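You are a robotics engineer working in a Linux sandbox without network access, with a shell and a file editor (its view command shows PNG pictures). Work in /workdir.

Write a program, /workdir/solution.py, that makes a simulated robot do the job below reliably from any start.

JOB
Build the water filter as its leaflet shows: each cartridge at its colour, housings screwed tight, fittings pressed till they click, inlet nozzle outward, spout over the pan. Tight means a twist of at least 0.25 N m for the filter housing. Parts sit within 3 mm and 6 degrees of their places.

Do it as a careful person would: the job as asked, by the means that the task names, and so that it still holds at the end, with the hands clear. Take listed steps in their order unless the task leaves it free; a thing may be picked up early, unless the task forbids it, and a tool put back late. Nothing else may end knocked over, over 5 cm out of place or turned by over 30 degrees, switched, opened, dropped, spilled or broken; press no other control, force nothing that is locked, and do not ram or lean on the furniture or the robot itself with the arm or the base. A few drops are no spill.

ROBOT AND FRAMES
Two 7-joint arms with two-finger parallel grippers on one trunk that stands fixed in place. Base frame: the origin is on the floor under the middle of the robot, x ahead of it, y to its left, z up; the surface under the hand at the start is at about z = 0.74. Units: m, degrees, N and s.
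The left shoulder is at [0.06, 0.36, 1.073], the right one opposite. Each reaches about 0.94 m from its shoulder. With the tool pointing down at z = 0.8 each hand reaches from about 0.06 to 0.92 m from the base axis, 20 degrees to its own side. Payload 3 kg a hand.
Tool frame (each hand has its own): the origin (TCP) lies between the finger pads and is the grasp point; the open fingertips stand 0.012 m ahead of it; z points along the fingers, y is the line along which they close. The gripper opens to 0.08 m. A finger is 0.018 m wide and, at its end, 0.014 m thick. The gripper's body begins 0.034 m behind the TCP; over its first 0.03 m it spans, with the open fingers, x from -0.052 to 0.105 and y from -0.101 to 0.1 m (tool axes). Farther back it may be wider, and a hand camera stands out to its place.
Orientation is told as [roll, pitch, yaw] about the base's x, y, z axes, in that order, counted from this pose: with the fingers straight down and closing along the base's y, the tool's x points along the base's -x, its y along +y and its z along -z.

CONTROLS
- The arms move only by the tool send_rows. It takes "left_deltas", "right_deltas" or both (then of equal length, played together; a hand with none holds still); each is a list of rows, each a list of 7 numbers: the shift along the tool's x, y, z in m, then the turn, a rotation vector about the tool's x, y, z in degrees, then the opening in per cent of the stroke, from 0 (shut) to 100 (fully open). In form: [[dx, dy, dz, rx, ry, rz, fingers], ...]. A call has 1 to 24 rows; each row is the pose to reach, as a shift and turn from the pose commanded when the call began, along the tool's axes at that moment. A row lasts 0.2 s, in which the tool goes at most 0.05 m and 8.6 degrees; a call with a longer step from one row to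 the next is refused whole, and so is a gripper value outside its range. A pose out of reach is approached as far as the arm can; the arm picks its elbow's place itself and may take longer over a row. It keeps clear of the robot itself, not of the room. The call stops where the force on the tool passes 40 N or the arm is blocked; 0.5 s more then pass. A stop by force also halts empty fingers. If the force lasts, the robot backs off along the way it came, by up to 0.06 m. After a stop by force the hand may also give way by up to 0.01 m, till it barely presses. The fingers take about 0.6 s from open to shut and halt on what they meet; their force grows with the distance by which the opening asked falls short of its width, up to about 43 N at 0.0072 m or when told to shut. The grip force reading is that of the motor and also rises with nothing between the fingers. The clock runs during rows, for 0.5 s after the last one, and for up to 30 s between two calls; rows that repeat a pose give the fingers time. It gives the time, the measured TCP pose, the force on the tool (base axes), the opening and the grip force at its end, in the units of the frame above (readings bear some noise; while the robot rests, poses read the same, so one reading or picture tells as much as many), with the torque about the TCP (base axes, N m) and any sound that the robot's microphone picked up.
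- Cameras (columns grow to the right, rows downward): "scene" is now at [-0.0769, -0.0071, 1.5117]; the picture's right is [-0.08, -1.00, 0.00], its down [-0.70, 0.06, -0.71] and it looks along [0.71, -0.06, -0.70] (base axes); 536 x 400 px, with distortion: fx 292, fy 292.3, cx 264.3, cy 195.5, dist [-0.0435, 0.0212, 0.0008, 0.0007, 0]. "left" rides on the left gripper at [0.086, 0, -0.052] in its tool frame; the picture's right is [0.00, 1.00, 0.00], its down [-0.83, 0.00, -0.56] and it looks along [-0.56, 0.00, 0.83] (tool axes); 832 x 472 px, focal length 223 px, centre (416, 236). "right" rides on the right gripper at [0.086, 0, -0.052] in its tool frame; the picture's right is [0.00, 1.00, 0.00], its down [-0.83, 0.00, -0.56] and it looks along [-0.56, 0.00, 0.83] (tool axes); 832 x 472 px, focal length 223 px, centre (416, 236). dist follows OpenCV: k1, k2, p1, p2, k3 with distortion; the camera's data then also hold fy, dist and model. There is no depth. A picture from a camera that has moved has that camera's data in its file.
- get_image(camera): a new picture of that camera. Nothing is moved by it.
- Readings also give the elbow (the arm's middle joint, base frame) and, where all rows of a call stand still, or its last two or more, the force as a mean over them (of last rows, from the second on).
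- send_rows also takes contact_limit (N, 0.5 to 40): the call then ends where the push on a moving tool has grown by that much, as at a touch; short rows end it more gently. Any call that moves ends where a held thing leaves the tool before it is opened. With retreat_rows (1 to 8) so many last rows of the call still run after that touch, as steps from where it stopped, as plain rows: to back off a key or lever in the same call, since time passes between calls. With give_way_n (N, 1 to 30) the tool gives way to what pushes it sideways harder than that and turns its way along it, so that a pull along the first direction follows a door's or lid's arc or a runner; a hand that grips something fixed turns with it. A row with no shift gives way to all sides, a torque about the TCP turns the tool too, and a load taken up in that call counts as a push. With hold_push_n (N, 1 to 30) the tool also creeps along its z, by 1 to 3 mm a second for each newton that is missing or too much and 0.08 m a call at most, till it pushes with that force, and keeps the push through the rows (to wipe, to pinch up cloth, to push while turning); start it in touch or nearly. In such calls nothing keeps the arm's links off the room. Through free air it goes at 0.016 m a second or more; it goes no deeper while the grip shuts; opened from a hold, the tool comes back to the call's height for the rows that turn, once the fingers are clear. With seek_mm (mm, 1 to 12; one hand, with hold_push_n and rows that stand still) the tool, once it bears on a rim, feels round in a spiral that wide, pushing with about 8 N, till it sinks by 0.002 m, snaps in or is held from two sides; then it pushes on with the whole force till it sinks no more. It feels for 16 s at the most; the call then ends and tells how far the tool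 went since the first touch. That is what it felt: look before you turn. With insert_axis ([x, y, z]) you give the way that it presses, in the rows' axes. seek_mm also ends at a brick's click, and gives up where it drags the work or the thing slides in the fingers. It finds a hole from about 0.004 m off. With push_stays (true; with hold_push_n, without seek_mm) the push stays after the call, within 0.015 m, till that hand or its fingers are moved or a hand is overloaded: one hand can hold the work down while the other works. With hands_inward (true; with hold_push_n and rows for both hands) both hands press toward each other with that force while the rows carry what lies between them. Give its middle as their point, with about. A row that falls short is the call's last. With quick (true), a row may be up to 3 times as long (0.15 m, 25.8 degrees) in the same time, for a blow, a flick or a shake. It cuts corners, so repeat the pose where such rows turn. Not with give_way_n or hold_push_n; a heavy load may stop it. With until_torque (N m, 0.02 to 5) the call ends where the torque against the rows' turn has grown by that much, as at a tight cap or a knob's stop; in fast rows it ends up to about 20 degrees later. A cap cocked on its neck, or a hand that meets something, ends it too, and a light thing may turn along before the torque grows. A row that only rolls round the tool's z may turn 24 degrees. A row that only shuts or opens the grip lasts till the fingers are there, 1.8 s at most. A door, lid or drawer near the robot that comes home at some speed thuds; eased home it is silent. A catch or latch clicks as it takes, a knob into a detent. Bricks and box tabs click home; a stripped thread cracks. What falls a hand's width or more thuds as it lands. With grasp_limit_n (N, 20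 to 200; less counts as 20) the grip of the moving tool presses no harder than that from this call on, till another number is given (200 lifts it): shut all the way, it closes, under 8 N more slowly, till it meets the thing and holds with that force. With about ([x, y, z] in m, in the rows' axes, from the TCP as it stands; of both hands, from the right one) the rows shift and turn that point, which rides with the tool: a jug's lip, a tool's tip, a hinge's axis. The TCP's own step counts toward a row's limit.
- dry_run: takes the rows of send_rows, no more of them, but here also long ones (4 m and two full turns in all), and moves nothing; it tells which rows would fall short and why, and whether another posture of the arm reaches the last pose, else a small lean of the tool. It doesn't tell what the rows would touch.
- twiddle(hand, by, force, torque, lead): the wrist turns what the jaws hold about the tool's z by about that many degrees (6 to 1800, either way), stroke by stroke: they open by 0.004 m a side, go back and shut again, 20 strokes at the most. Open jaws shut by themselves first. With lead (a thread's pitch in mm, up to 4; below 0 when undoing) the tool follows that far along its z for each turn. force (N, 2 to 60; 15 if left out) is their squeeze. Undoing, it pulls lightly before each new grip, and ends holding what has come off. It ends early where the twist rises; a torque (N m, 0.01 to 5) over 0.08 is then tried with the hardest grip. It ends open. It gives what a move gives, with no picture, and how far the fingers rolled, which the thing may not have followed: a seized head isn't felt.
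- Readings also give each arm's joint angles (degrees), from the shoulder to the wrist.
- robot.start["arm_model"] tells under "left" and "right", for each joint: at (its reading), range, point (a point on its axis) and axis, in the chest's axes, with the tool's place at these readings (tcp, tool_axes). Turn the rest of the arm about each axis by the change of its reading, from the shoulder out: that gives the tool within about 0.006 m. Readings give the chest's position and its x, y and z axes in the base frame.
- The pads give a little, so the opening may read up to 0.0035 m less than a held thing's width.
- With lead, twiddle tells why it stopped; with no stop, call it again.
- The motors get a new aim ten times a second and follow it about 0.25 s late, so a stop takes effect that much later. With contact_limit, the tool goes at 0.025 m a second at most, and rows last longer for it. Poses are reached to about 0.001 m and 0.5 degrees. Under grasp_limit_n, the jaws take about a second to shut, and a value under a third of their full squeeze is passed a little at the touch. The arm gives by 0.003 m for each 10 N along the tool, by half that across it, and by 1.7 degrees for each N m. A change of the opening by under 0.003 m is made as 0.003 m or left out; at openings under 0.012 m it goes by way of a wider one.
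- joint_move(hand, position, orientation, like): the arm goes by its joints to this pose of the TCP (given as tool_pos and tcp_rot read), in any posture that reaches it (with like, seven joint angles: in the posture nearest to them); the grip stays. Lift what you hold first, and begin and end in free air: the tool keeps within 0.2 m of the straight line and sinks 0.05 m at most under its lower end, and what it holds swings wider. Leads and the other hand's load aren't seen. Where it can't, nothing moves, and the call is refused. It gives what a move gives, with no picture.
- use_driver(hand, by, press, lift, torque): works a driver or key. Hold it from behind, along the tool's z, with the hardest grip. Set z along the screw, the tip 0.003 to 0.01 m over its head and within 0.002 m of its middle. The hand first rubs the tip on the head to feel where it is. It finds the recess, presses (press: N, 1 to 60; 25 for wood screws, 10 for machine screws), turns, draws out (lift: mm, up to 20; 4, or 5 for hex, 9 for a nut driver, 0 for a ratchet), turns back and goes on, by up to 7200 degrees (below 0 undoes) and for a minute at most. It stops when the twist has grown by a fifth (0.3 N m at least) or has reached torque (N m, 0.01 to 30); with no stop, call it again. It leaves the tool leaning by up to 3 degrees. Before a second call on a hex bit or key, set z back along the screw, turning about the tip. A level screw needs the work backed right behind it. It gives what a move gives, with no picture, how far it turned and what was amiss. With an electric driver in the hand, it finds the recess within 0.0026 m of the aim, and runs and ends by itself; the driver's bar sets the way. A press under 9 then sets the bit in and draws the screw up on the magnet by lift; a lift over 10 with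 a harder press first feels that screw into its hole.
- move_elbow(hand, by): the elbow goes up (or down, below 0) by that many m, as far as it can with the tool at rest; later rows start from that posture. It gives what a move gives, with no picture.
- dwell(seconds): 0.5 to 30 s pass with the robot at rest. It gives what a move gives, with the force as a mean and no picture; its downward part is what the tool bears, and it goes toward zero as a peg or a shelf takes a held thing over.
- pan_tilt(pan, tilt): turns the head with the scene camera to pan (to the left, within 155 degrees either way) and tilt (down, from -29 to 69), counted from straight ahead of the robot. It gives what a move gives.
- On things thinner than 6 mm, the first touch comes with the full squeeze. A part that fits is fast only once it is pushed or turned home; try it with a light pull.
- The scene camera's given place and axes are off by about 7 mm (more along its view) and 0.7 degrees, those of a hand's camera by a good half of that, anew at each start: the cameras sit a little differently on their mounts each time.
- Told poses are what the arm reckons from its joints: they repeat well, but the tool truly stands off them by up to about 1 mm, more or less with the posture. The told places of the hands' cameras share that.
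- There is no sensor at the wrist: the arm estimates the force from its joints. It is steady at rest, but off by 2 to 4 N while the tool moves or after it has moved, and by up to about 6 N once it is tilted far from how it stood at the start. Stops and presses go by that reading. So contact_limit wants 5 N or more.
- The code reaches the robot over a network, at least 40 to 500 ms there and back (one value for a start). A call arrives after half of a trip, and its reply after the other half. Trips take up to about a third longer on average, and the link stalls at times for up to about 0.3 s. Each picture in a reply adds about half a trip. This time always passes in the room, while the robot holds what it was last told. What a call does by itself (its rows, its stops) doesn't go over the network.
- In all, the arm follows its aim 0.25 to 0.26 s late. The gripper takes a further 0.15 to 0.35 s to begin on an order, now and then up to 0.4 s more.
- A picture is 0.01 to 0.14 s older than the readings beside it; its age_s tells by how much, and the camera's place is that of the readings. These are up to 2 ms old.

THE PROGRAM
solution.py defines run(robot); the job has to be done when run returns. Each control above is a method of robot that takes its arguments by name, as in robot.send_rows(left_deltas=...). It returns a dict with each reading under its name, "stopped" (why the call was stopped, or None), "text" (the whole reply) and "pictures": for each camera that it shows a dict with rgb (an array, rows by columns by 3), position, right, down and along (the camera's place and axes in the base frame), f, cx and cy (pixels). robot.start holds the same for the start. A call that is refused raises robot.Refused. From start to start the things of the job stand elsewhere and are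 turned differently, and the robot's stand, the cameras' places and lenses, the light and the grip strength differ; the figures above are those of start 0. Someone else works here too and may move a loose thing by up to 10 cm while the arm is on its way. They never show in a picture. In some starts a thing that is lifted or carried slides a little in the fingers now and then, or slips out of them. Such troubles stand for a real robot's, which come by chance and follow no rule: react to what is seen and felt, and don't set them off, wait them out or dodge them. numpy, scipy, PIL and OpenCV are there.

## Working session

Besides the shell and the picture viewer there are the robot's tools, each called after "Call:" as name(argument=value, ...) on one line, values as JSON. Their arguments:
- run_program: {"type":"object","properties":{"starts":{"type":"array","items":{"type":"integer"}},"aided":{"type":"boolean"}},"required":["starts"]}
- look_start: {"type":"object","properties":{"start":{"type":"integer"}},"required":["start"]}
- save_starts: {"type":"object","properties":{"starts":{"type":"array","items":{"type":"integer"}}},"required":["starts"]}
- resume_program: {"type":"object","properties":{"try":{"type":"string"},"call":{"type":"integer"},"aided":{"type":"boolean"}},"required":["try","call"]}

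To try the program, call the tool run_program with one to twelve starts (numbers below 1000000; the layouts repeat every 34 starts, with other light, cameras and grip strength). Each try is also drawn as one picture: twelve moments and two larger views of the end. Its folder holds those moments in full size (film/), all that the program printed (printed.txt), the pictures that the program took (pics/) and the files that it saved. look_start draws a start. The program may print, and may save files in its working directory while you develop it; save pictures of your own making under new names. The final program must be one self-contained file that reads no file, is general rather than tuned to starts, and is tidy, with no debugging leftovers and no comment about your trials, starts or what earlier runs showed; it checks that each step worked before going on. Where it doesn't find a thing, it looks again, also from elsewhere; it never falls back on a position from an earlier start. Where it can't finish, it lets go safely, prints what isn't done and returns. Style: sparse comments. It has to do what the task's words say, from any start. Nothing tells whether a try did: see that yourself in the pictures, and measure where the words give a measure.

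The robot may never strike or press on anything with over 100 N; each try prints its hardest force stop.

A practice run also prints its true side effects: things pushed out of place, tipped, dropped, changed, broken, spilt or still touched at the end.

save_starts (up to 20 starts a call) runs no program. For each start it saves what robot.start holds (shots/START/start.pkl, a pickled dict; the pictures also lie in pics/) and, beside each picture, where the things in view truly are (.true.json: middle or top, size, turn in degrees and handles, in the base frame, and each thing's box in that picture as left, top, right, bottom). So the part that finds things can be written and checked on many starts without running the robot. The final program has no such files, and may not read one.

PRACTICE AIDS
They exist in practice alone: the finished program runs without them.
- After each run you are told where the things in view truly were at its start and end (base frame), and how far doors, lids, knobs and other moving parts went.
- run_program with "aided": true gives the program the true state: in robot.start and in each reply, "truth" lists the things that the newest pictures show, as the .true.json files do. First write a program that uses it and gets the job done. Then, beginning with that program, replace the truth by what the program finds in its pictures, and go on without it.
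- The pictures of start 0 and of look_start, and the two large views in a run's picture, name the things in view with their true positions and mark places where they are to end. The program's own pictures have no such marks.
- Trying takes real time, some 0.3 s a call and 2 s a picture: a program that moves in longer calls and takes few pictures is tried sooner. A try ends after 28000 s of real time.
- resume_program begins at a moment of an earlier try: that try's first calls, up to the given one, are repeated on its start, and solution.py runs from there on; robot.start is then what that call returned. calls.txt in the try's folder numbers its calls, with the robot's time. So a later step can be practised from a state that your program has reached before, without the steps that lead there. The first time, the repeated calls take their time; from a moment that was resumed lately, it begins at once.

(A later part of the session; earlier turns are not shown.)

View /workdir/dev/o.png

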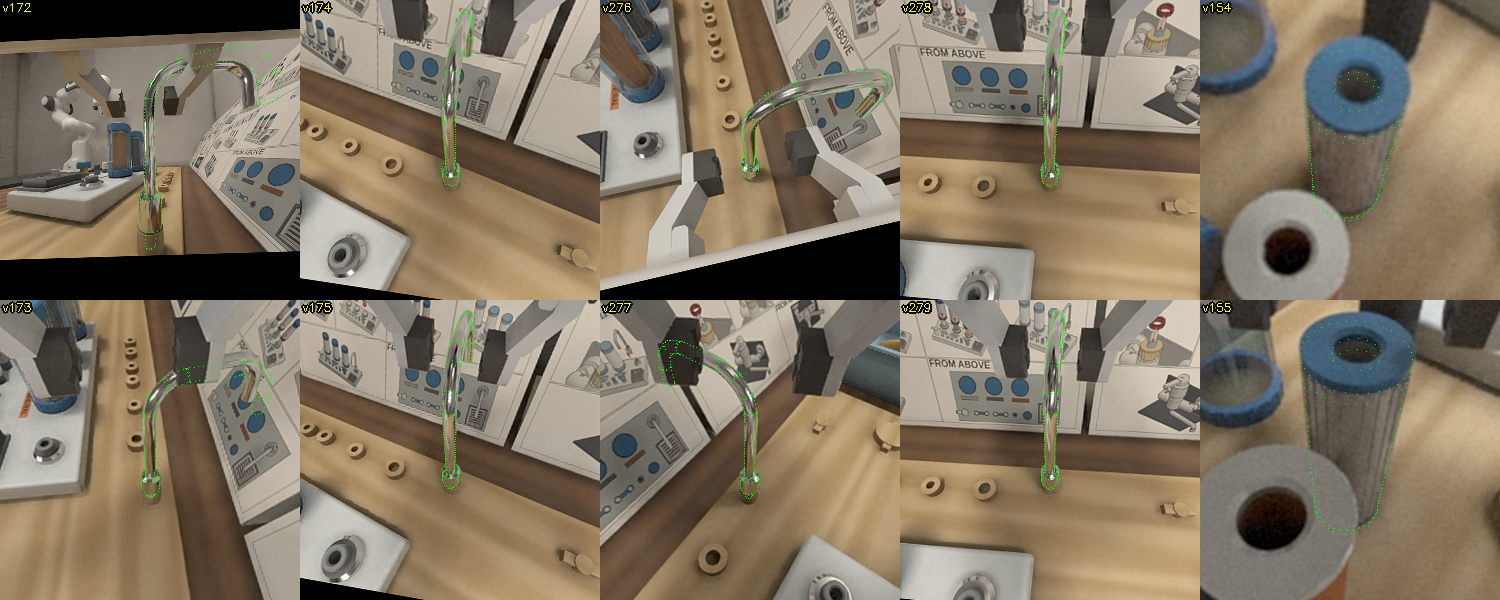

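```bash
cd /workdir; ls; ls src dev; wc -l src/*.py; cat dev/b.sh; cat dev/hooks.py
```

```text
dev
pics
runs
shots
solution.py
src
start0
dev:
arm0.py
b.sh
ba.py
base.py
brief.sh
build0.sh
cache
d1L.pkl
d1R.pkl
data.py
data7.py
devlog.py
devstart.py
dims.py
dry.py
e1.py
e10.py
e11.py
e2.py
e3.py
e4.py
e4lib.py
e5.py
e6.py
e7.py
e8.py
e9.py
ed.py
fitparts.py
geom.py
hdata.py
hooks.py
inv.py
lg.sh
lib.py
m1.py
m2.py
m3.py
m4.py
m5.py
meas.py
o.png
ov.py
plan_t.py
py
rings.py
slips.py
sum.sh
t.py
t1.py
t10.py
t11.py
t12.py
t13.py
t14.py
t15.py
t16.py
t17.py
t18.py
t2.py
t3.py
t4.py
t5.py
t6.py
t7.py
t8.py
t9.py
v.py
view.py
w.py
x1.py

src:
a_geom.py
b_models.py
c_vision.py
d_arm.py
e_bench.py
f_plan.py
g_eyes.py
h_hands.py
i_job.py
   238 src/a_geom.py
   169 src/b_models.py
   415 src/c_vision.py
   286 src/d_arm.py
    90 src/e_bench.py
   168 src/f_plan.py
   216 src/g_eyes.py
   241 src/h_hands.py
   258 src/i_job.py
  2081 total
#!/bin/bash
# b.sh 'python settings'  -> solution.py with dev hooks
cd /workdir; cat src/[a-z]_*.py dev/hooks.py > solution.py; echo "$1" >> solution.py; python -c "import ast;ast.parse(open('solution.py').read())"


# ---- development hooks (not part of the solution) ----
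import pickle, time as _time, traceback as _tb, io as _io, os as _os
LOG = open('log.txt', 'w')
_S = dict(calls=0, t='0', views=0, t0=_time.time(), note='', ck=0)
KINDS = {k.name: k for k in LARGE + SMALL}
SEATS = [s for step in STEPS for s in step]
def log(*a):
    LOG.write(' '.join(str(x) for x in a) + '\n'); LOG.flush()
def mm(T): return '(%.1f %.1f %.1f)' % tuple(place(T) * 1e3)
def tilt(T): return '%.0f' % angle(T[:3, 2], Z)
def clock(): return f"[c{_S['calls']} t{_S['t']} r{_time.time() - _S['t0']:.0f} u{_time.process_time():.0f}]"
class _Robot:
    def __init__(s, robot): s.r, s.start, s.Refused = robot, robot.start, robot.Refused
    def __getattr__(s, name):
        def f(**k):
            out = getattr(s.r, name)(**k); _S['calls'] += 1; _S['t'] = out.get('time_s', _S['t']); _S['reply'] = out; return out
        return f
def wrap(cls, name):
    def deco(f):
        old = getattr(cls, name); setattr(cls, name, lambda *a, **k: f(old, *a, **k))
    return deco
@wrap(Arm, 'call')
def _(old, self, control, aim=None, **k):
    try:
        return old(self, control, aim, **k)
    finally:
        keep = [l for l in self.text.split('\n') if l.strip() and not (l.startswith(('left_', 'right_', 'chest', 'head', 'time_s')) or 'joints allow' in l or 'stops so far' in l)]
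        keep = [l.replace('the force on the tool changed by as much as was asked', 'touch').split('; the commanded pose')[0] for l in keep]
        o = {a: b for a, b in k.items() if not a.endswith('deltas') and a not in ('hand', 'position', 'orientation', 'like', 'seconds')}
        e = f" dq={np.abs(np.degrees(self.q) - k['like']).max():.0f}" if control == 'joint_move' else ''
        log(f"    c{_S['calls']} {_S['t']} {self.side[0]} {control[:5]} {o or ''} p={mm(self.pose)} F={np.round(_S['reply'].get(self.side + '_contact_force', 0)).tolist()} gap={self.gap * 1e3:.1f}{e} {'! ' + str(keep) if keep else ''}")
@wrap(Arm, 'look')
def _(old, arm):
    v = old(arm); _S['views'] += 1; v.n = _S['views']
    d = dict(png=cv2.imencode('.png', v.rgb)[1], lens=v.lens, tool=v.tool, gap=v.gap, anchor=arm.anchor, mount=arm.mount, balance=arm.balance, side=arm.side,
             parts=[(p.kind.name, p.pose, p.held) for p in _S['job'].bench.parts], truth=_S['reply'].get('truth'), call=_S['calls'])
    pickle.dump(d, open(f'v{v.n:03d}.pkl', 'wb')); return v
@wrap(Arm, 'lower')
def _(old, arm, goal, force):
    h = old(arm, goal, force); log(f'   lower {force} N -> {h * 1e3:.1f} clicks {arm.clicks} xy {((place(arm.pose) - place(goal))[:2] * 1e3).round(1)}'); return h
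@wrap(Search, 'best')
def _(old, s, *a):
    f = _S['found'] = old(s, *a); return f
@wrap(Search, 'refine')
def _(old, s, *a, **k):
    f = old(s, *a, **k); _S.setdefault('refined', []).append((s.kind, f)); del _S['refined'][:-24]; return f
def sight(f): return f'q {f.quality:.2f} e {f.edges:.2f} f {f.fill:.2f} s {f.seen:.1f} lead {f.lead:.2f}' if f else 'none'
@wrap(Lookout, 'locate')
def _(old, job, part, views, resting):
    b = part.pose; ok = old(job, part, views, resting)
    log(f"  LOCATE v{[v.n for v in views]} {part.kind.name} {mm(b)} -> {mm(part.pose) + ' tilt ' + tilt(part.pose) + ' turn %.1f' % mismatch(part.kind, b, part.pose)[1] if ok else 'LOST'} {sight(_S['found'])}")
    return ok
@wrap(Lookout, 'inspect')
def _(old, job, *r):
    part = job.arm.load; b = part.pose; _S['refined'] = []
    try: return old(job, *r)
    finally:
        if part.held:
            T = job.arm.pose @ part.pose; fs = [f for _, f in _S['refined']]; k = int(np.argmin([abs(f.pose - T).max() for f in fs])) if fs else 0
            log(f"  INHAND v{_S['views']} {mm(b)} d {((place(part.pose) - place(b)) * 1e3).round(1)} r {np.degrees(rotvec(part.pose @ inverse(b))).round(1)} #{k} {sight(fs[k]) if fs else ''}")
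@wrap(Lookout, 'bearing')
def _(old, job, seat, part):
    _S['refined'] = []; a = old(job, seat, part); f = next(f for _, f in _S['refined'] if f.pose is part.pose)
    log(f"  BEARING v{_S['views']} {part.kind.name} {a:.1f} {mm(part.pose)} tilt {angle(part.pose[:3, 2], Z):.1f} {sight(f)}"); return a
@wrap(Lookout, 'audit')
def _(old, job, views, parts):
    _S['refined'] = []
    try: old(job, views, parts)
    finally: log(f'   audit v{views[0].n}', *[f'{k.name[:4]} {f.edges:.2f}/{f.fill:.2f}/{f.seen:.1f}' for k, f in _S['refined']])
_align = align
def align(*a):
    x, e = _align(*a); _S['align'] = (x, e); return x, e
@wrap(Lookout, 'register')
def _(old, job, views, point):
    d = job.arm.datum; old(job, views, point); x, e = _S['align']; a = job.arm
    log(f"   register {((apply(d @ inverse(a.anchor), point) - point)[:2] * 1e3).round(1)} {rotvec(d @ inverse(a.anchor))[2] * 1e3:.1f} n {len(e)} e {e.mean() if len(e) else 0:.2f}{' SLID' if a.datum is not d else ''}")
_calibrate = calibrate
def calibrate(arm, views):
    e = _calibrate(arm, views); log('CALIBRATE', arm.side, len(views), round(e, 2), mm(inverse(arm.anchor))); return e
@wrap(Bench, 'sweep')
def _(old, bench, kind, views, *a):
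    was = bench.missing(kind); old(bench, kind, views, *a)
    for p in was:
        if p.pose is not None: log(f"  FOUND {kind.name} {mm(p.pose)} tilt {tilt(p.pose)} az {np.degrees(np.arctan2(p.pose[1, 2], p.pose[0, 2])):.0f} least {a[-1]} last {sight(_S['found'])}")
def show(pl): return f'{pl.cost:.1f} {pl.arm.side[0]} w{pl.width * 1e3:.0f}+{(pl.gap - pl.width) * 1e3:.0f} lean {angle((pl.part.pose @ pl.tool)[:3, 2], -Z):.0f}' if pl else 'none'
for _n in ('direct', 'stand', 'fetch'):
    @wrap(Job, _n)
    def _(old, job, part, seat, obs, n=_n):
        t = _time.time(); pl = old(job, part, seat, obs); log(f"  plan {n} {part.kind.name} {mm(part.pose)} tilt {tilt(part.pose)} {'w/o' if len(obs) < len(job.bench.known(part)) else ''} {show(pl)} {_time.time() - t:.1f}s"); return pl
for _n in ('take', 'insert', 'set_down', 'press', 'centre', 'screw', 'search', 'recover', 'make_room', 'study', 'reconsider', 'swivel'):
    @wrap(Job, _n)
    def _(old, job, *a, n=_n):
        what = f'{a[0].stage} {a[0].part.kind.name} {show(a[0])} tcp {mm(a[0].tool)}' if n == 'take' else a[0].kind.name if a and hasattr(a[0], 'kind') else ''
        log(f' {n.upper()} {what} {clock()}')
        try: return old(job, *a)
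        except Trouble as e:
            if n == 'recover' or n == 'set_down': log(' trouble in', n, e)
            raise
@wrap(Worker, 'carry')
def _(old, job, *a):
    T = old(job, *a); log(f'  carried to {mm(T)} tilt {tilt(T)} lean {angle(job.arm.pose[:3, 2], -Z):.0f} {clock()}'); return T
def _state(job):
    parts = job.bench.parts; plain = lambda o: {k: v for k, v in vars(o).items() if k not in ('robot', 'kind', 'load', 'seat')}
    return dict(arms=[plain(a) for a in job.arms], arm=job.arms.index(job.arm), parts=[plain(p) for p in parts], views=_S['views'], calls=_S['calls'],
                done={SEATS.index(p.seat): k for k, p in enumerate(parts) if p.seat}, start=_S['start'])
def restore(job, d):
    parts = job.bench.parts
    for a, s in zip(job.arms, d['arms']): vars(a).update({'datum': s['anchor'], **s})
    for p, s in zip(parts, d['parts']): vars(p).update(s)
    job.arm = job.arms[d['arm']]
    for k, v in d['done'].items(): parts[v].seat = SEATS[k]
    _S['views'], _S['calls'] = d['views'], d['calls']
@wrap(Job, 'advance')
def _(old, job, seat, slack):
    if not job.arm.load: pickle.dump(_state(job), open(f"ck{_S['calls']:04d}.pkl", 'wb'))
    log(f'== {seat.kind.name} {mm(seat.pose)} {clock()}')
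    if _S['calls'] > LIMIT or _time.time() - _S['t0'] > REAL or SEATS.index(seat) >= STOP: raise KeyboardInterrupt
    try:
        old(job, seat, slack); part = next((p for p in job.bench.parts if p.seat is seat), None)
    except (Trouble, ValueError) as e:
        log(' TROUBLE', e if isinstance(e, Trouble) else _tb.format_exc()); _S['troubles'] = _S.get('troubles', 0) + 1
        if _S['troubles'] > TROUBLES: raise KeyboardInterrupt
        raise
    if part: log(f'DONE {seat.kind.name} off {((place(part.pose) - place(seat.pose)) * 1e3).round(1)} turn {mismatch(seat.kind, seat.pose, part.pose)[1]:.1f} {clock()}')
@wrap(Lookout, 'begin')
def _(old, job, robot):
    _S['job'] = job
    restore(job, _S['resume']) if RESUME else old(job, robot)
    log('MISSING', [p.kind.name for p in job.bench.missing()], clock())
RESUME, LIMIT, REAL, STOP, TROUBLES = None, 4000, 9000, 99, 12
_run = run
def run(robot):
    r = _S['robot'] = _Robot(robot)
    if RESUME:
        _S['resume'] = pickle.load(open(RESUME, 'rb')); r.start = _S['resume']['start']
    _S['start'] = {**r.start, 'pictures': {k: {a: b for a, b in v.items() if a != 'rgb'} for k, v in r.start['pictures'].items()}}
    try: _run(r)
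    except KeyboardInterrupt: log('CUT SHORT'); print('cut short')
    except Exception: log(_tb.format_exc()); print('exception')
    log('END', clock())
```

```bash
cd /workdir; cat src/g_eyes.py src/h_hands.py
```

```text
# Looking about with both arms. A survey pose is the tool's place in mm, its yaw and its pitch.

SURVEY = {'left': [(-44, 51, 935, 0, 9), (23, 126, 969, -60, 0), (50, 301, 958, 0, 14), (128, 294, 939, -170, 34), (128, 81, 909, 180, 34)],
          'right': [(-64, -52, 935, 0, 9), (-17, -147, 970, 60, 0), (-58, -281, 923, 0, 19), (118, -325, 950, 170, 34), (148, -122, 960, 180, 35)]}
OUTSKIRTS = {'left': [(0, 470, 930, 0, 25), (-200, 400, 930, 30, 30), (-210, 200, 920, 0, 30), (-150, 30, 920, -60, 30)],
             'right': [(-170, -480, 930, 0, 25), (-200, -330, 930, -30, 30), (-210, -170, 920, 0, 30), (-150, -30, 920, 60, 30)]}


class Lookout:
    """Keeps track of the bench. One arm works at a time while the other is parked."""

    def __init__(self, robot):
        self.arms, self.bench = [Arm(robot, side) for side in ('left', 'right')], Bench()
        self.arm = self.arms[1]

    def obstacles(self, *without):
        return self.bench.known(*without) + [solid for arm in self.arms if arm is not self.arm for solid in arm.solids()]

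    def park(self):
        rests = self.arm.anchor @ shift(REST * (1, self.arm.sign, 1) + np.outer((0, 0.05, 0.1), X)) @ DOWN
        self.arm.rise(self.obstacles())
        self.arm.reach(rests, np.arange(3), self.obstacles() + self.bench.unsure())

    def use(self, arm):
        if arm is not self.arm:
            self.park()
            self.arm = arm
        return arm

    def handy(self, point):
        return min(self.arms, key=lambda arm: max(0.76, norm(apply(arm.anchor, arm.pivots[0]) - point)) + 0.01 * (arm is not self.arm))

    def tour(self, arm, stops):
        views = []
        self.use(arm).rise(self.obstacles())
        arm.grip(0.08)
        for *at, yaw, pitch in stops[arm.side]:
            obstacles = self.obstacles() + self.bench.unsure()
            tools = lifted(shift(np.array(at) / 1e3) @ turn(Z, yaw) @ turn(Y, pitch) @ DOWN, np.arange(4) * 0.025)
            try:
                arm.reach(tools, np.where(arm.clearance(tools, obstacles) > 0.012, np.arange(4), np.inf), obstacles)
                views.append(arm.look())
            except Trouble:
                arm.rise(self.obstacles())
        return views

    def begin(self, robot):
        """Find the base, calibrate both cameras on it and take stock."""
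        base, match = find_base([View(arm, robot.start['pictures'][arm.side]) for arm in self.arms])
        for back in (0.1, -0.05) if match < 0.6 else ():
            for arm in self.arms:
                arm.slide(shift(0.55 - back, 0.22 * arm.sign, 1.1) @ DOWN)
            base, match = max(find_base([arm.look() for arm in self.arms]), (base, match), key=lambda found: found[1])
        if match < 0.4:
            raise Trouble("the filter's base isn't to be seen")
        for arm in self.arms:
            arm.anchor = inverse(base)
        views = []
        for arm in self.arms:
            for _ in range(3):
                own = self.tour(arm, SURVEY)
                if len(own) > 2 and calibrate(arm, own) > 0.5:
                    break
            views += own
        self.bench.take_stock(views)
        if self.bench.missing():
            self.bench.take_stock(views + [view for arm in self.arms[::-1] for view in self.tour(arm, OUTSKIRTS)])

    def survey(self):
        return [view for arm in self.arms for stops in (SURVEY, OUTSKIRTS) for view in self.tour(arm, stops)]

    def observe(self, centre, size, count, views=(), *without):
        """Views of a place from several sides, beginning with the given ones."""
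        arm, views = self.use(self.handy(centre)), list(views)
        obstacles = self.obstacles() + self.bench.unsure()
        while len(views) < count:
            eyes = [place(view.pose) for view in views]
            arm.reach(*viewpoints(arm, centre, size, self.bench.known(*without), obstacles, eyes), obstacles)
            views.append(arm.look())
        return views

    def register(self, views, point):
        """Correct the working arm's anchor for the place it is at by the marks in view; or both for good, if the base has slid."""
        arm, cover = self.arm, self.bench.known()[len(FIXED):] + SLAB + MOUNTS
        cover += moved(arm.pose, arm.load.solids()) if arm.load else []
        arm.anchor = arm.datum
        pairs = [(Window(view, cover, np.array([0.04, 0, 0.78]), 0.2), MARKS) for view in views if view.arm is arm]
        pairs = [pair for pair in pairs if not pair[0].empty]
        if pairs:
            cameras = inverse(np.array([window.pose for window, _ in pairs]))
            slid = lambda x: shift(x[:3]) @ about(point, spin(x[3:]))
            level = lambda x: inverse(slid(x * (1, 1, 0, 0, 0, 1)))
            fit = lambda size, reaches: align(pairs, lambda x: cameras @ slid(x), (size, size, 0.001, 0.003, 0.003, 2.5 * size), reaches)
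            x, edges = fit(0.001, (3, 2.5, 2, 1.5))
            if edges.sum() < 0.6 * len(edges):
                x, edges = max((x, edges), fit(0.0015, (4.5, 3, 2.5, 2, 1.5)), key=lambda found: found[1].sum())
            if edges.sum() < 0.6 * len(edges):
                far, more = fit(0.008, (10, 8, 6, 4, 3, 2, 1.5))
                if more.sum() > max(100, (max(edges.mean(), 0.45) + 0.12) * len(more)):
                    for each in self.arms:
                        each.anchor = each.datum = level(far) @ each.datum
                    return
            if edges.sum() > max(30, 0.4 * len(edges)):
                arm.anchor = level(x) @ arm.datum

    def locate(self, part, views, resting):
        """Fit a part afresh near where it should be; False if it isn't to be seen there."""
        search = Search(part.kind, views, self.bench.known(part), place(part.pose), 0.02)
        size = min(0.005, part.kind.radius / 4)
        starts = nudge(part.pose, RANDOM.normal(0, 1, (400, 6)) * np.repeat([size, size / part.kind.radius], 3))
        found = search.best(starts, [part.pose], part.trust)
        fit = found and (search.rested(found) if resting else found)
        if not found or all(f.quality < 0.4 and f.edges < 0.55 for f in (found, fit)):
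            return False
        part.settle(found, part.kind.nearest(fit.pose, part.pose))
        return True

    def study(self, part, views=(), resting=True):
        """Look at a part from four sides with an open mind; it goes missing if it isn't there."""
        part.trust, part.studied = 0.0, True
        self.arm.rise(self.obstacles())
        with contextlib.suppress(Trouble):
            if self.locate(part, self.observe(place(part.pose), part.kind.radius, 4, views, part), resting):
                return
        self.arm.escape(self.obstacles())
        part.lose()
        raise Trouble(f"the {part.kind.name} isn't where it was")

    def check(self, part, resting=False):
        """See where a part has come to be: from where the hand is and from another side, or else from all sides."""
        views = [self.arm.look()]
        with contextlib.suppress(Trouble):
            views = self.observe(place(part.pose), part.kind.radius, 2, views, part)
            if not resting:
                self.register(views, place(part.pose))
            if self.locate(part, views, resting):
                return
        self.study(part, views[1:], resting)

    def bearing(self, seat, part):
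        """See by how many degrees a part that is home is turned in its seat."""
        views = self.observe(place(seat.pose), part.kind.radius, 2, [], part)
        self.register(views, place(seat.pose))
        search = Search(part.kind, views, self.bench.known(part), place(seat.pose), 0.01)
        fits = [search.refine(seat.pose @ turn(Z, yaw), (5e-4, 5e-4, 5e-4, 0.005, 0.005, 0.1)) for yaw in range(-40, 41, 5)]
        best = max(fits, key=lambda found: found.edges + found.fill / 2)
        if best.edges < 0.25:
            self.study(part, views, False)
            raise Trouble(f"the {part.kind.name} isn't to be seen in its seat")
        part.pose = best.pose
        return np.degrees(rotvec(best.pose @ inverse(seat.pose))[2])

    def audit(self, views, parts):
        """Make sure that these parts are still where they were."""
        gone = []
        for part in parts:
            search = Search(part.kind, views, self.bench.known(part), place(part.pose), 0.01)
            found = search.refine(part.pose, reaches=(3, 2, 1.5)) if search.windows else None
            if found and found.seen > 0.6 * len(search.windows) and found.edges < 0.25 and found.fill < 0.05:
                gone.append(part)
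        for part in gone:
            part.lose()
        if gone:
            raise Trouble('things have been moved')

    def inspect(self, *rivals):
        """Fit the held part in the fingers. One view hardly tells depth, so the likely ways for it to move come first."""
        arm, part, view = self.arm, self.arm.load, self.arm.look()
        prior, (_, closing, ahead) = arm.pose @ part.pose, arm.pose[:3, :3].T
        search = Search(part.kind, [view], self.bench.known(), place(prior), 0.03, loose=False)
        if not search.windows:
            return view
        across, down = np.cross(unit(place(prior) - place(view.pose)), closing), closing * closing[2] - Z
        guesses = [(across * mm, 0.012 * mm * mm) for mm in (0, 1.5, -1.5, 3, -3)]
        guesses += [(way * mm, doubt) for way, doubt in ((down, 0.1), (ahead, 0.16)) for mm in (3, 6, 9, 13, 17)]
        guesses = [(shift(step / 1e3) @ prior, doubt) for step, doubt in guesses]
        guesses += [(arm.pose @ pose, 0.1) for pose in rivals if mismatch(part.kind, pose, part.pose)[1] > 5]
        found = [search.refine(pose, (5e-4, 3e-4, 5e-4, 0.008, 0.012, 0.008), arm.pose) for pose, _ in guesses]
        # The spout mirrors what is round it, so its colours and edges count for little.
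        weights = (0.6, 0) if part.kind is SPOUT else (1.5, 0.5)
        best = found[np.argmax([np.dot(weights, (f.edges, f.fill)) - doubt for f, (_, doubt) in zip(found, guesses)])]
        if best.edges < (0.45 if part.kind is SPOUT else 0.58):
            doubt = lambda poses: 0.5 * norm(rotvec(poses @ inverse(prior))) + 15 * norm(place(poses) - place(prior))
            steps = RANDOM.normal(0, 1, (1500, 6)) * (0.003, 0.0003, 0.004, 0.06, 0.3, 0.1)
            trials = arm.pose @ shift(steps[:, :3]) @ spin(steps[:, 3:]) @ part.pose
            for trial in (prior, *trials[np.argsort(doubt(trials) - search.merit(trials))[:5]]):
                other = search.refine(trial, (0.001, 4e-4, 0.001, 0.03, 0.06, 0.04), arm.pose)
                if other.edges - doubt(other.pose) > best.edges - doubt(best.pose) + 0.06 and other.fill > best.fill - 0.1:
                    best = other
        if best.edges > 0.28:
            part.pose = inverse(arm.pose) @ best.pose
        elif best.fill < 0.3 and best.seen > 0.3:
            raise Trouble(f"the {part.kind.name} isn't to be seen in the fingers")
        return view

    def confirm(self, part):
        """Whether a part that seems to be found bears a close look; if not, that place counts as vacant."""
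        with contextlib.suppress(Trouble):
            self.study(part)
            return True
        self.bench.vacant.append(Solid(part.last, [0.012] * 3, ''))
        part.last = None
        return False

    def search(self, part):
        """Look for a missing part: round where it was, then over the whole bench, then closely from place to place."""
        places, self.bench.vacant = [] if part.last is None else [place(part.last)[:2]], []
        for at in places + [None, *itertools.product((0.16, 0.02), (-0.32, -0.16, 0, 0.16, 0.32))]:
            views = self.survey() if at is None else self.observe(np.array([min(at[0], 0.17), at[1], 0.77]), 0.08, 3)
            for least in (0.58, 0.52, 0.46):
                missing = self.bench.missing(part.kind)
                self.bench.sweep(part.kind, views, BENCH if at is None else [(middle - 0.17, middle + 0.17) for middle in at], 4, least)
                if any([self.confirm(p) for p in missing if p.pose is not None]):
                    return


# Taking parts, setting them down and fastening them.

PROBES = np.array([(0, 0), (1.2, 0), (-1.2, 0), (0, 1.1), (0, -1.1), (2.3, 0), (-2.3, 0), *itertools.product((1.3, -1.3), repeat=2),
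                   (3.5, 0), (-3.5, 0), (4.8, 0), (-4.8, 0)]) / 1e3
PUSHES = (20, 27, 34)
TIGHT = (LINK, SIEVE, STOPPER, VALVE, KNOB)
# For pressing from above: the opening on the way down, the opening at work, and how far below the part's top the fingertips are.
TOPS = {LINK: (0.022, 0.022, 0), RING: (0.046, 0.046, 0), VALVE: (0.026, 0.0085, 0.0103), SPOUT: (0.03, 0, 0.047)}
# For turning a part in its socket: the place to hold it, the tool's yaw there, and the opening.
HANDLES = {ELBOW: ((0, 0, 0.008), 90, 0.045), SPOUT: ((-0.044, 0, 0.073), 0, 0.03)}


class Worker(Lookout):
    def take(self, plan):
        part, arm = plan.part, self.use(plan.arm)
        before, obstacles = part.pose, self.obstacles()
        hover = backed(before @ plan.tool, 0.04)
        part.failed.append(hover)
        arm.rise(obstacles)
        arm.grip(plan.gap)
        if not arm.fly(hover, plan.posture, obstacles, 0.93):
            self.park()
            if not arm.fly(hover, plan.posture, obstacles, 0.93):
                raise Trouble('there is no free way')
        views = [arm.look()]
        self.audit(views, [p for p in self.bench.loose() if p.kind in LARGE])
        arm.glide(hover, obstacles)
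        views.append(arm.look())
        part.failed.pop()
        studied, part.studied = part.studied, False
        if not (self.locate(part, views, True) or studied) or np.any(np.array(mismatch(part.kind, before, part.pose)) > (0.008, 14)):
            self.study(part, views[:1])
            raise Trouble(f'the {part.kind.name} lies otherwise than it seemed')
        self.audit(views[1:], [] if studied else [part])
        grasp = frame((spin(Z * rotvec(part.pose @ inverse(before))[2]) @ hover)[:3, :3], place(part.pose @ plan.tool))
        as_it_lay = self.close_on(plan, grasp)
        if not arm.slide(lifted(arm.pose, 0.008), 0.002, contact_limit=10):
            arm.slide(grasp, 0.002, contact_limit=5)
            self.release().fast = True
            part.failed.append(grasp)
            raise Trouble(f'the {part.kind.name} holds against a pull')
        arm.glide(lifted(arm.pose, 0.032), self.obstacles())
        self.inspect(as_it_lay)

    def close_on(self, plan, grasp):
        """Go down and shut the fingers; how the part lay between them before."""
        part, arm, obstacles = plan.part, plan.arm, self.obstacles()
        grasps = backed(grasp, np.arange(5) * 0.0005)
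        room = hand_clearance(grasps, plan.gap, obstacles, 0.0003)
        if room.max() < -0.0007:
            raise Trouble('there is no room for the fingers')
        grasp = grasps[(room - 0.2 * np.arange(5) * 0.0005).argmax()]
        part.failed.append(grasp)
        arm.glide(backed(grasp, 0.04), obstacles)
        arm.glide((lifted if part.kind is RING else backed)(grasp, 0.004), obstacles)
        if part.kind is RING:
            short = arm.lower(grasp, 5)
            # With a slanted hand, the finger that rests inside the ring sinks as it shuts.
            arm.slide(lifted(arm.pose, max(abs(grasp[2, 1]) * (plan.gap - 0.005) / 2 - 0.0005, 0)), 0.002)
        else:
            arm.slide(grasp, 0.001, contact_limit=7)
            short = abs(arm.pose[2, 3] - grasp[2, 3])
        if short > 0.0028:
            raise Trouble('the fingers have met something')
        arm.grip(0)
        skew = norm(rotvec(plan.tool @ inverse(plan.closed)))
        if not -0.0038 < arm.gap - plan.width < 0.002 + skew * part.kind.radius:
            arm.grip(plan.gap)
            raise Trouble(f'the fingers have missed the {part.kind.name}')
        held = as_it_lay = inverse(arm.pose) @ part.pose
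        if arm.gap - plan.width < 0.002:
            # The pads centre and square what they hold, but leave it as it lay within their plane.
            ideal = inverse(plan.closed)
            held = ideal @ plan.tool @ held
            held = nudge(ideal, np.r_[place(held) - place(ideal), rotvec(held @ inverse(ideal))] * (1, 0, 1, 0, 1, 0))
        arm.hold(part, held)
        part.failed.pop()
        part.fast, part.pushes = False, 0
        return as_it_lay

    def carry(self, targets, extra, height, sink=0.0):
        """Bring the held part to that height above the best of the targets; that target."""
        arm, obstacles = self.arm, self.obstacles()
        tools = targets @ inverse(arm.load.pose)
        room = way_off(tools, np.full(len(tools), arm.gap), obstacles, sink)
        costs = extra + comfort(tools[:, 2, 2]) + np.where(room > -0.0025, np.minimum(room_cost(room), 3), np.inf)
        above = np.min([hand_clearance(lifted(tools, rise), arm.gap, obstacles, 0.01) for rise in (0.08, 0.1, 0.12)], 0)
        return targets[arm.reach(tools, costs + np.clip(1 - above / 0.01, 0, 1), obstacles, height)]

    def release(self, pose=None):
        """Open as wide as there is room for, and draw back the clearest way. The part's pose may be known better than by the hand."""
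        arm, part = self.arm, self.arm.let_go()
        part.pose = part.pose if pose is None else pose
        part.trust = 0.3 * (mismatch(part.kind, part.kind.levelled(part.pose), part.pose)[1] < 8)
        gaps = np.minimum(0.08, arm.gap + np.array([0.026, 0.018, 0.012, 0.008, 0.0045]))
        free = hand_clearance(np.array([arm.pose] * len(gaps)), gaps, self.obstacles(part)) > 0.001
        arm.grip(gaps[free.argmax() if free.any() and part.kind is not RING else -1])
        back = -arm.pose[:3, 2]
        legs = [shift(np.outer(np.linspace(0.004, 0.045, 10), way)) @ arm.pose for way in (Z, unit(Z + back), back)]
        arm.glide(max(legs, key=lambda leg: arm.clearance(leg, self.obstacles(), 0.003).sum())[-1], self.obstacles())
        return part

    def set_down(self, targets, extra):
        tool = self.carry(targets, extra, 0.012) @ inverse(self.arm.load.pose)
        self.arm.lower(tool, 5)
        self.check(self.release(), True)

    def sight(self, seat, target, height):
        """Hold the part that high above its seat, and see how it sits in the fingers and where the seat is."""
        if not self.arm.slide(lifted(target @ inverse(self.arm.load.pose), height + 0.006), 0.005, contact_limit=6):
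            raise Trouble(f'the {seat.kind.name} has met something above its seat')
        self.register([self.inspect()], place(target))

    def enter(self, seat, target, forces):
        """Feel for the way into the seat, round where it is seen to be; the tool's pose for the part at home, and how far above that it is."""
        arm, clicks, tries = self.arm, self.arm.clicks, 2
        if seat.entry > 0.03:
            self.sight(seat, target, seat.entry)
        for probes in (PROBES[:5], PROBES):
            height, across = min(seat.entry, 0.03), unit(np.cross(arm.pose[:3, 1], Z))
            self.sight(seat, target, height)
            for a, b in probes:
                tool = shift(a * across + b * np.cross(Z, across)) @ target @ inverse(arm.load.pose)
                arm.slide(lifted(tool, height + 0.003), 0.004)
                for force in forces:
                    height = arm.lower(tool, force)
                    # Held from the side, a part that is pushed hard on the rim turns between the pads.
                    if height < 0.003 or arm.clicks > clicks or force > 10 and height > seat.entry - 0.003 and tool[2, 2] > -0.85:
                        break
                if height > seat.entry + 0.002:
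                    raise Trouble(f'the {seat.kind.name} has met something above its seat')
                if tries and seat.kind in TIGHT and seat.inside <= height < seat.entry - 0.004 and arm.clicks == clicks:
                    (tool, height), tries = self.wriggle(tool, height, force), tries - 1
                if height < seat.inside or arm.clicks > clicks:
                    return tool, height
                arm.slide(lifted(arm.pose, 0.003), 0.004)
            arm.slide(lifted(arm.pose, max(min(seat.entry, 0.03) - height, 0)), 0.004)
        raise Trouble(f"the {seat.kind.name} doesn't go in")

    def wriggle(self, tool, height, force):
        """Tilt a part that sticks halfway about its lower end; the tool's pose with which it goes deepest, and how high it stays."""
        arm, tried = self.arm, [(tool, height)]
        end = place(tool @ arm.load.pose) - Z * arm.load.kind.middle
        for tilt in (3.5, -3.5, 7, -7, None):
            trial = min(tried, key=lambda t: t[1])[0] if tilt is None else about(end, turn(tool[:3, 1], tilt)) @ tool
            arm.slide(lifted(arm.pose, max(height + 0.002 - tried[-1][1], 0.0005)), 0.004)
            arm.slide(lifted(trial, max(height + 0.002, tried[-1][1])), 0.004)
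            tried.append((trial, arm.lower(trial, force)))
            if tried[-1][1] < max(0.003, height - 0.0028):
                break
        return tried[-1]

    def insert(self, seat):
        arm, part, clicks = self.arm, self.arm.load, self.arm.clicks
        target = lifted(self.carry(seat.targets(), 0, seat.entry - seat.hold + 0.008, seat.sink), -seat.hold)
        firm = seat.snaps and norm(place(inverse(part.pose))[:2]) < 0.012
        tool, height = self.enter(seat, target, (6, 12, 20) if firm else (6, 10) if seat.snaps else (5,))
        for force in PUSHES if firm else ():
            if arm.clicks == clicks:
                arm.lower(tool, force)
        part.fast = arm.clicks > clicks if seat.snaps else height < 0.002 and not seat.hold
        if seat.snaps and part.fast:
            self.release(target)
        else:
            self.release()
            part.pose = lifted(seat.pose, 0.003) if part.kind is RING else part.pose
            self.check(part, seat is SPOUT_STAND)

    def come_over(self, part, point, yaws, gap):
        """Bring the tool straight above a point of a seated part; its pose at that point."""
        arm = self.use(self.handy(point))
        arm.rise(self.obstacles(), point[2] + 0.04)
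        arm.grip(gap)
        tools = shift(point) @ turn(Z, yaws) @ DOWN
        costs = room_cost(way_in(tools, np.full(len(tools), gap), self.obstacles(part)) + 0.001)
        return tools[arm.reach(tools, costs, self.obstacles(), 0.035)]

    def press(self, seat, part):
        """Press a part home from above: a link on both caps, the valve and a ring on their shoulders, the spout by its pipe."""
        wide, gap, below = TOPS.get(part.kind, (0, 0, 0))
        yaws = np.arange(0, 360, 180 if part.kind in (LINK, SPOUT) else 30)
        tool = self.come_over(part, place(seat.pose) + Z * (part.kind.middle - below + 0.012), yaws, wide)
        arm, clicks, part.pushes = self.arm, self.arm.clicks, part.pushes + 1
        self.register([arm.look()], place(seat.pose))
        arm.glide(lifted(tool, max(part.pose[2, 3] - seat.pose[2, 3], 0) + 0.004), self.obstacles())
        arm.grip(gap)
        for force in PUSHES if seat.snaps else (10,):
            if arm.clicks == clicks:
                arm.lower(tool, force)
        arm.grip(wide)
        arm.slide(lifted(tool, below + 0.03))
        part.fast = arm.clicks > clicks
        if part.fast:
            part.pose = part.kind.nearest(seat.pose, part.pose)
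        else:
            self.check(part)

    def swivel(self, seat, part, askew):
        """Turn the elbow or the spout back by that many degrees in its socket. Its catch pops, and should click again."""
        handle, yaw, gap = HANDLES[part.kind]
        tool = self.come_over(part, apply(part.pose, handle), askew + yaw + np.array([0, 180]), gap)
        arm, clicks = self.arm, self.arm.clicks
        if not arm.slide(tool, 0.003, contact_limit=8):
            raise Trouble(f'the fingers have met the {part.kind.name}')
        arm.grip(0)
        arm.slide(about(place(seat.pose), turn(Z, -askew)) @ tool, 0.0005, until_torque=0.6)
        arm.grip(gap)
        arm.slide(lifted(arm.pose, 0.05))
        part.pose, part.fast, part.pushes = seat.pose, arm.clicks >= clicks, 0

    def centre(self, seat, part):
        """Sweep a ring that lies across its boss to the middle."""
        offset = (place(part.pose) - place(seat.pose)) * (1, 1, 0)
        yaws = np.degrees(np.arctan2(offset[1], offset[0])) + np.array([90, 270, 75, 105, 255, 285])
        tool = self.come_over(part, place(seat.pose) + offset / 2 + Z * 0.015, yaws, 0.08)
        arm, part.pushes = self.arm, part.pushes + 1
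        arm.slide(tool, 0.003, contact_limit=6)
        arm.opening = 0.056
        arm.slide(shift(-offset / 2) @ arm.pose, 0.001, contact_limit=8)
        arm.grip(0.07)
        arm.slide(lifted(arm.pose, 0.04))
        part.pose = lifted(seat.pose, 0.006)
        self.check(part)

    def screw(self, seat, part):
        """Turn a housing by its cap till the twist rises; one that has seized too high is undone first."""
        cap = place(part.pose) + Z * (HOUSING.middle - 0.007)
        tool = self.come_over(part, np.r_[(cap + place(seat.pose))[:2] / 2, cap[2]], np.arange(0, 360, 15), 0.072)
        arm, part.pushes = self.arm, part.pushes + 1
        if not arm.slide(tool, 0.003, contact_limit=8):
            raise Trouble('the fingers have met the housing')
        if part.fast:
            arm.call('twiddle', hand=arm.side, by=-450, force=30, torque=0.8, lead=-3)
        arm.call('twiddle', hand=arm.side, by=1200, force=20, torque=0.45, lead=3)
        part.fast = 'twist at the wrist rose' in arm.text
        part.pose = lifted(part.pose, max(arm.pose[2, 3] - tool[2, 3], seat.pose[2, 3] - part.pose[2, 3]))
        arm.grip(0.072)
        arm.glide(lifted(arm.pose, 0.035), self.obstacles())
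        self.check(part)
```

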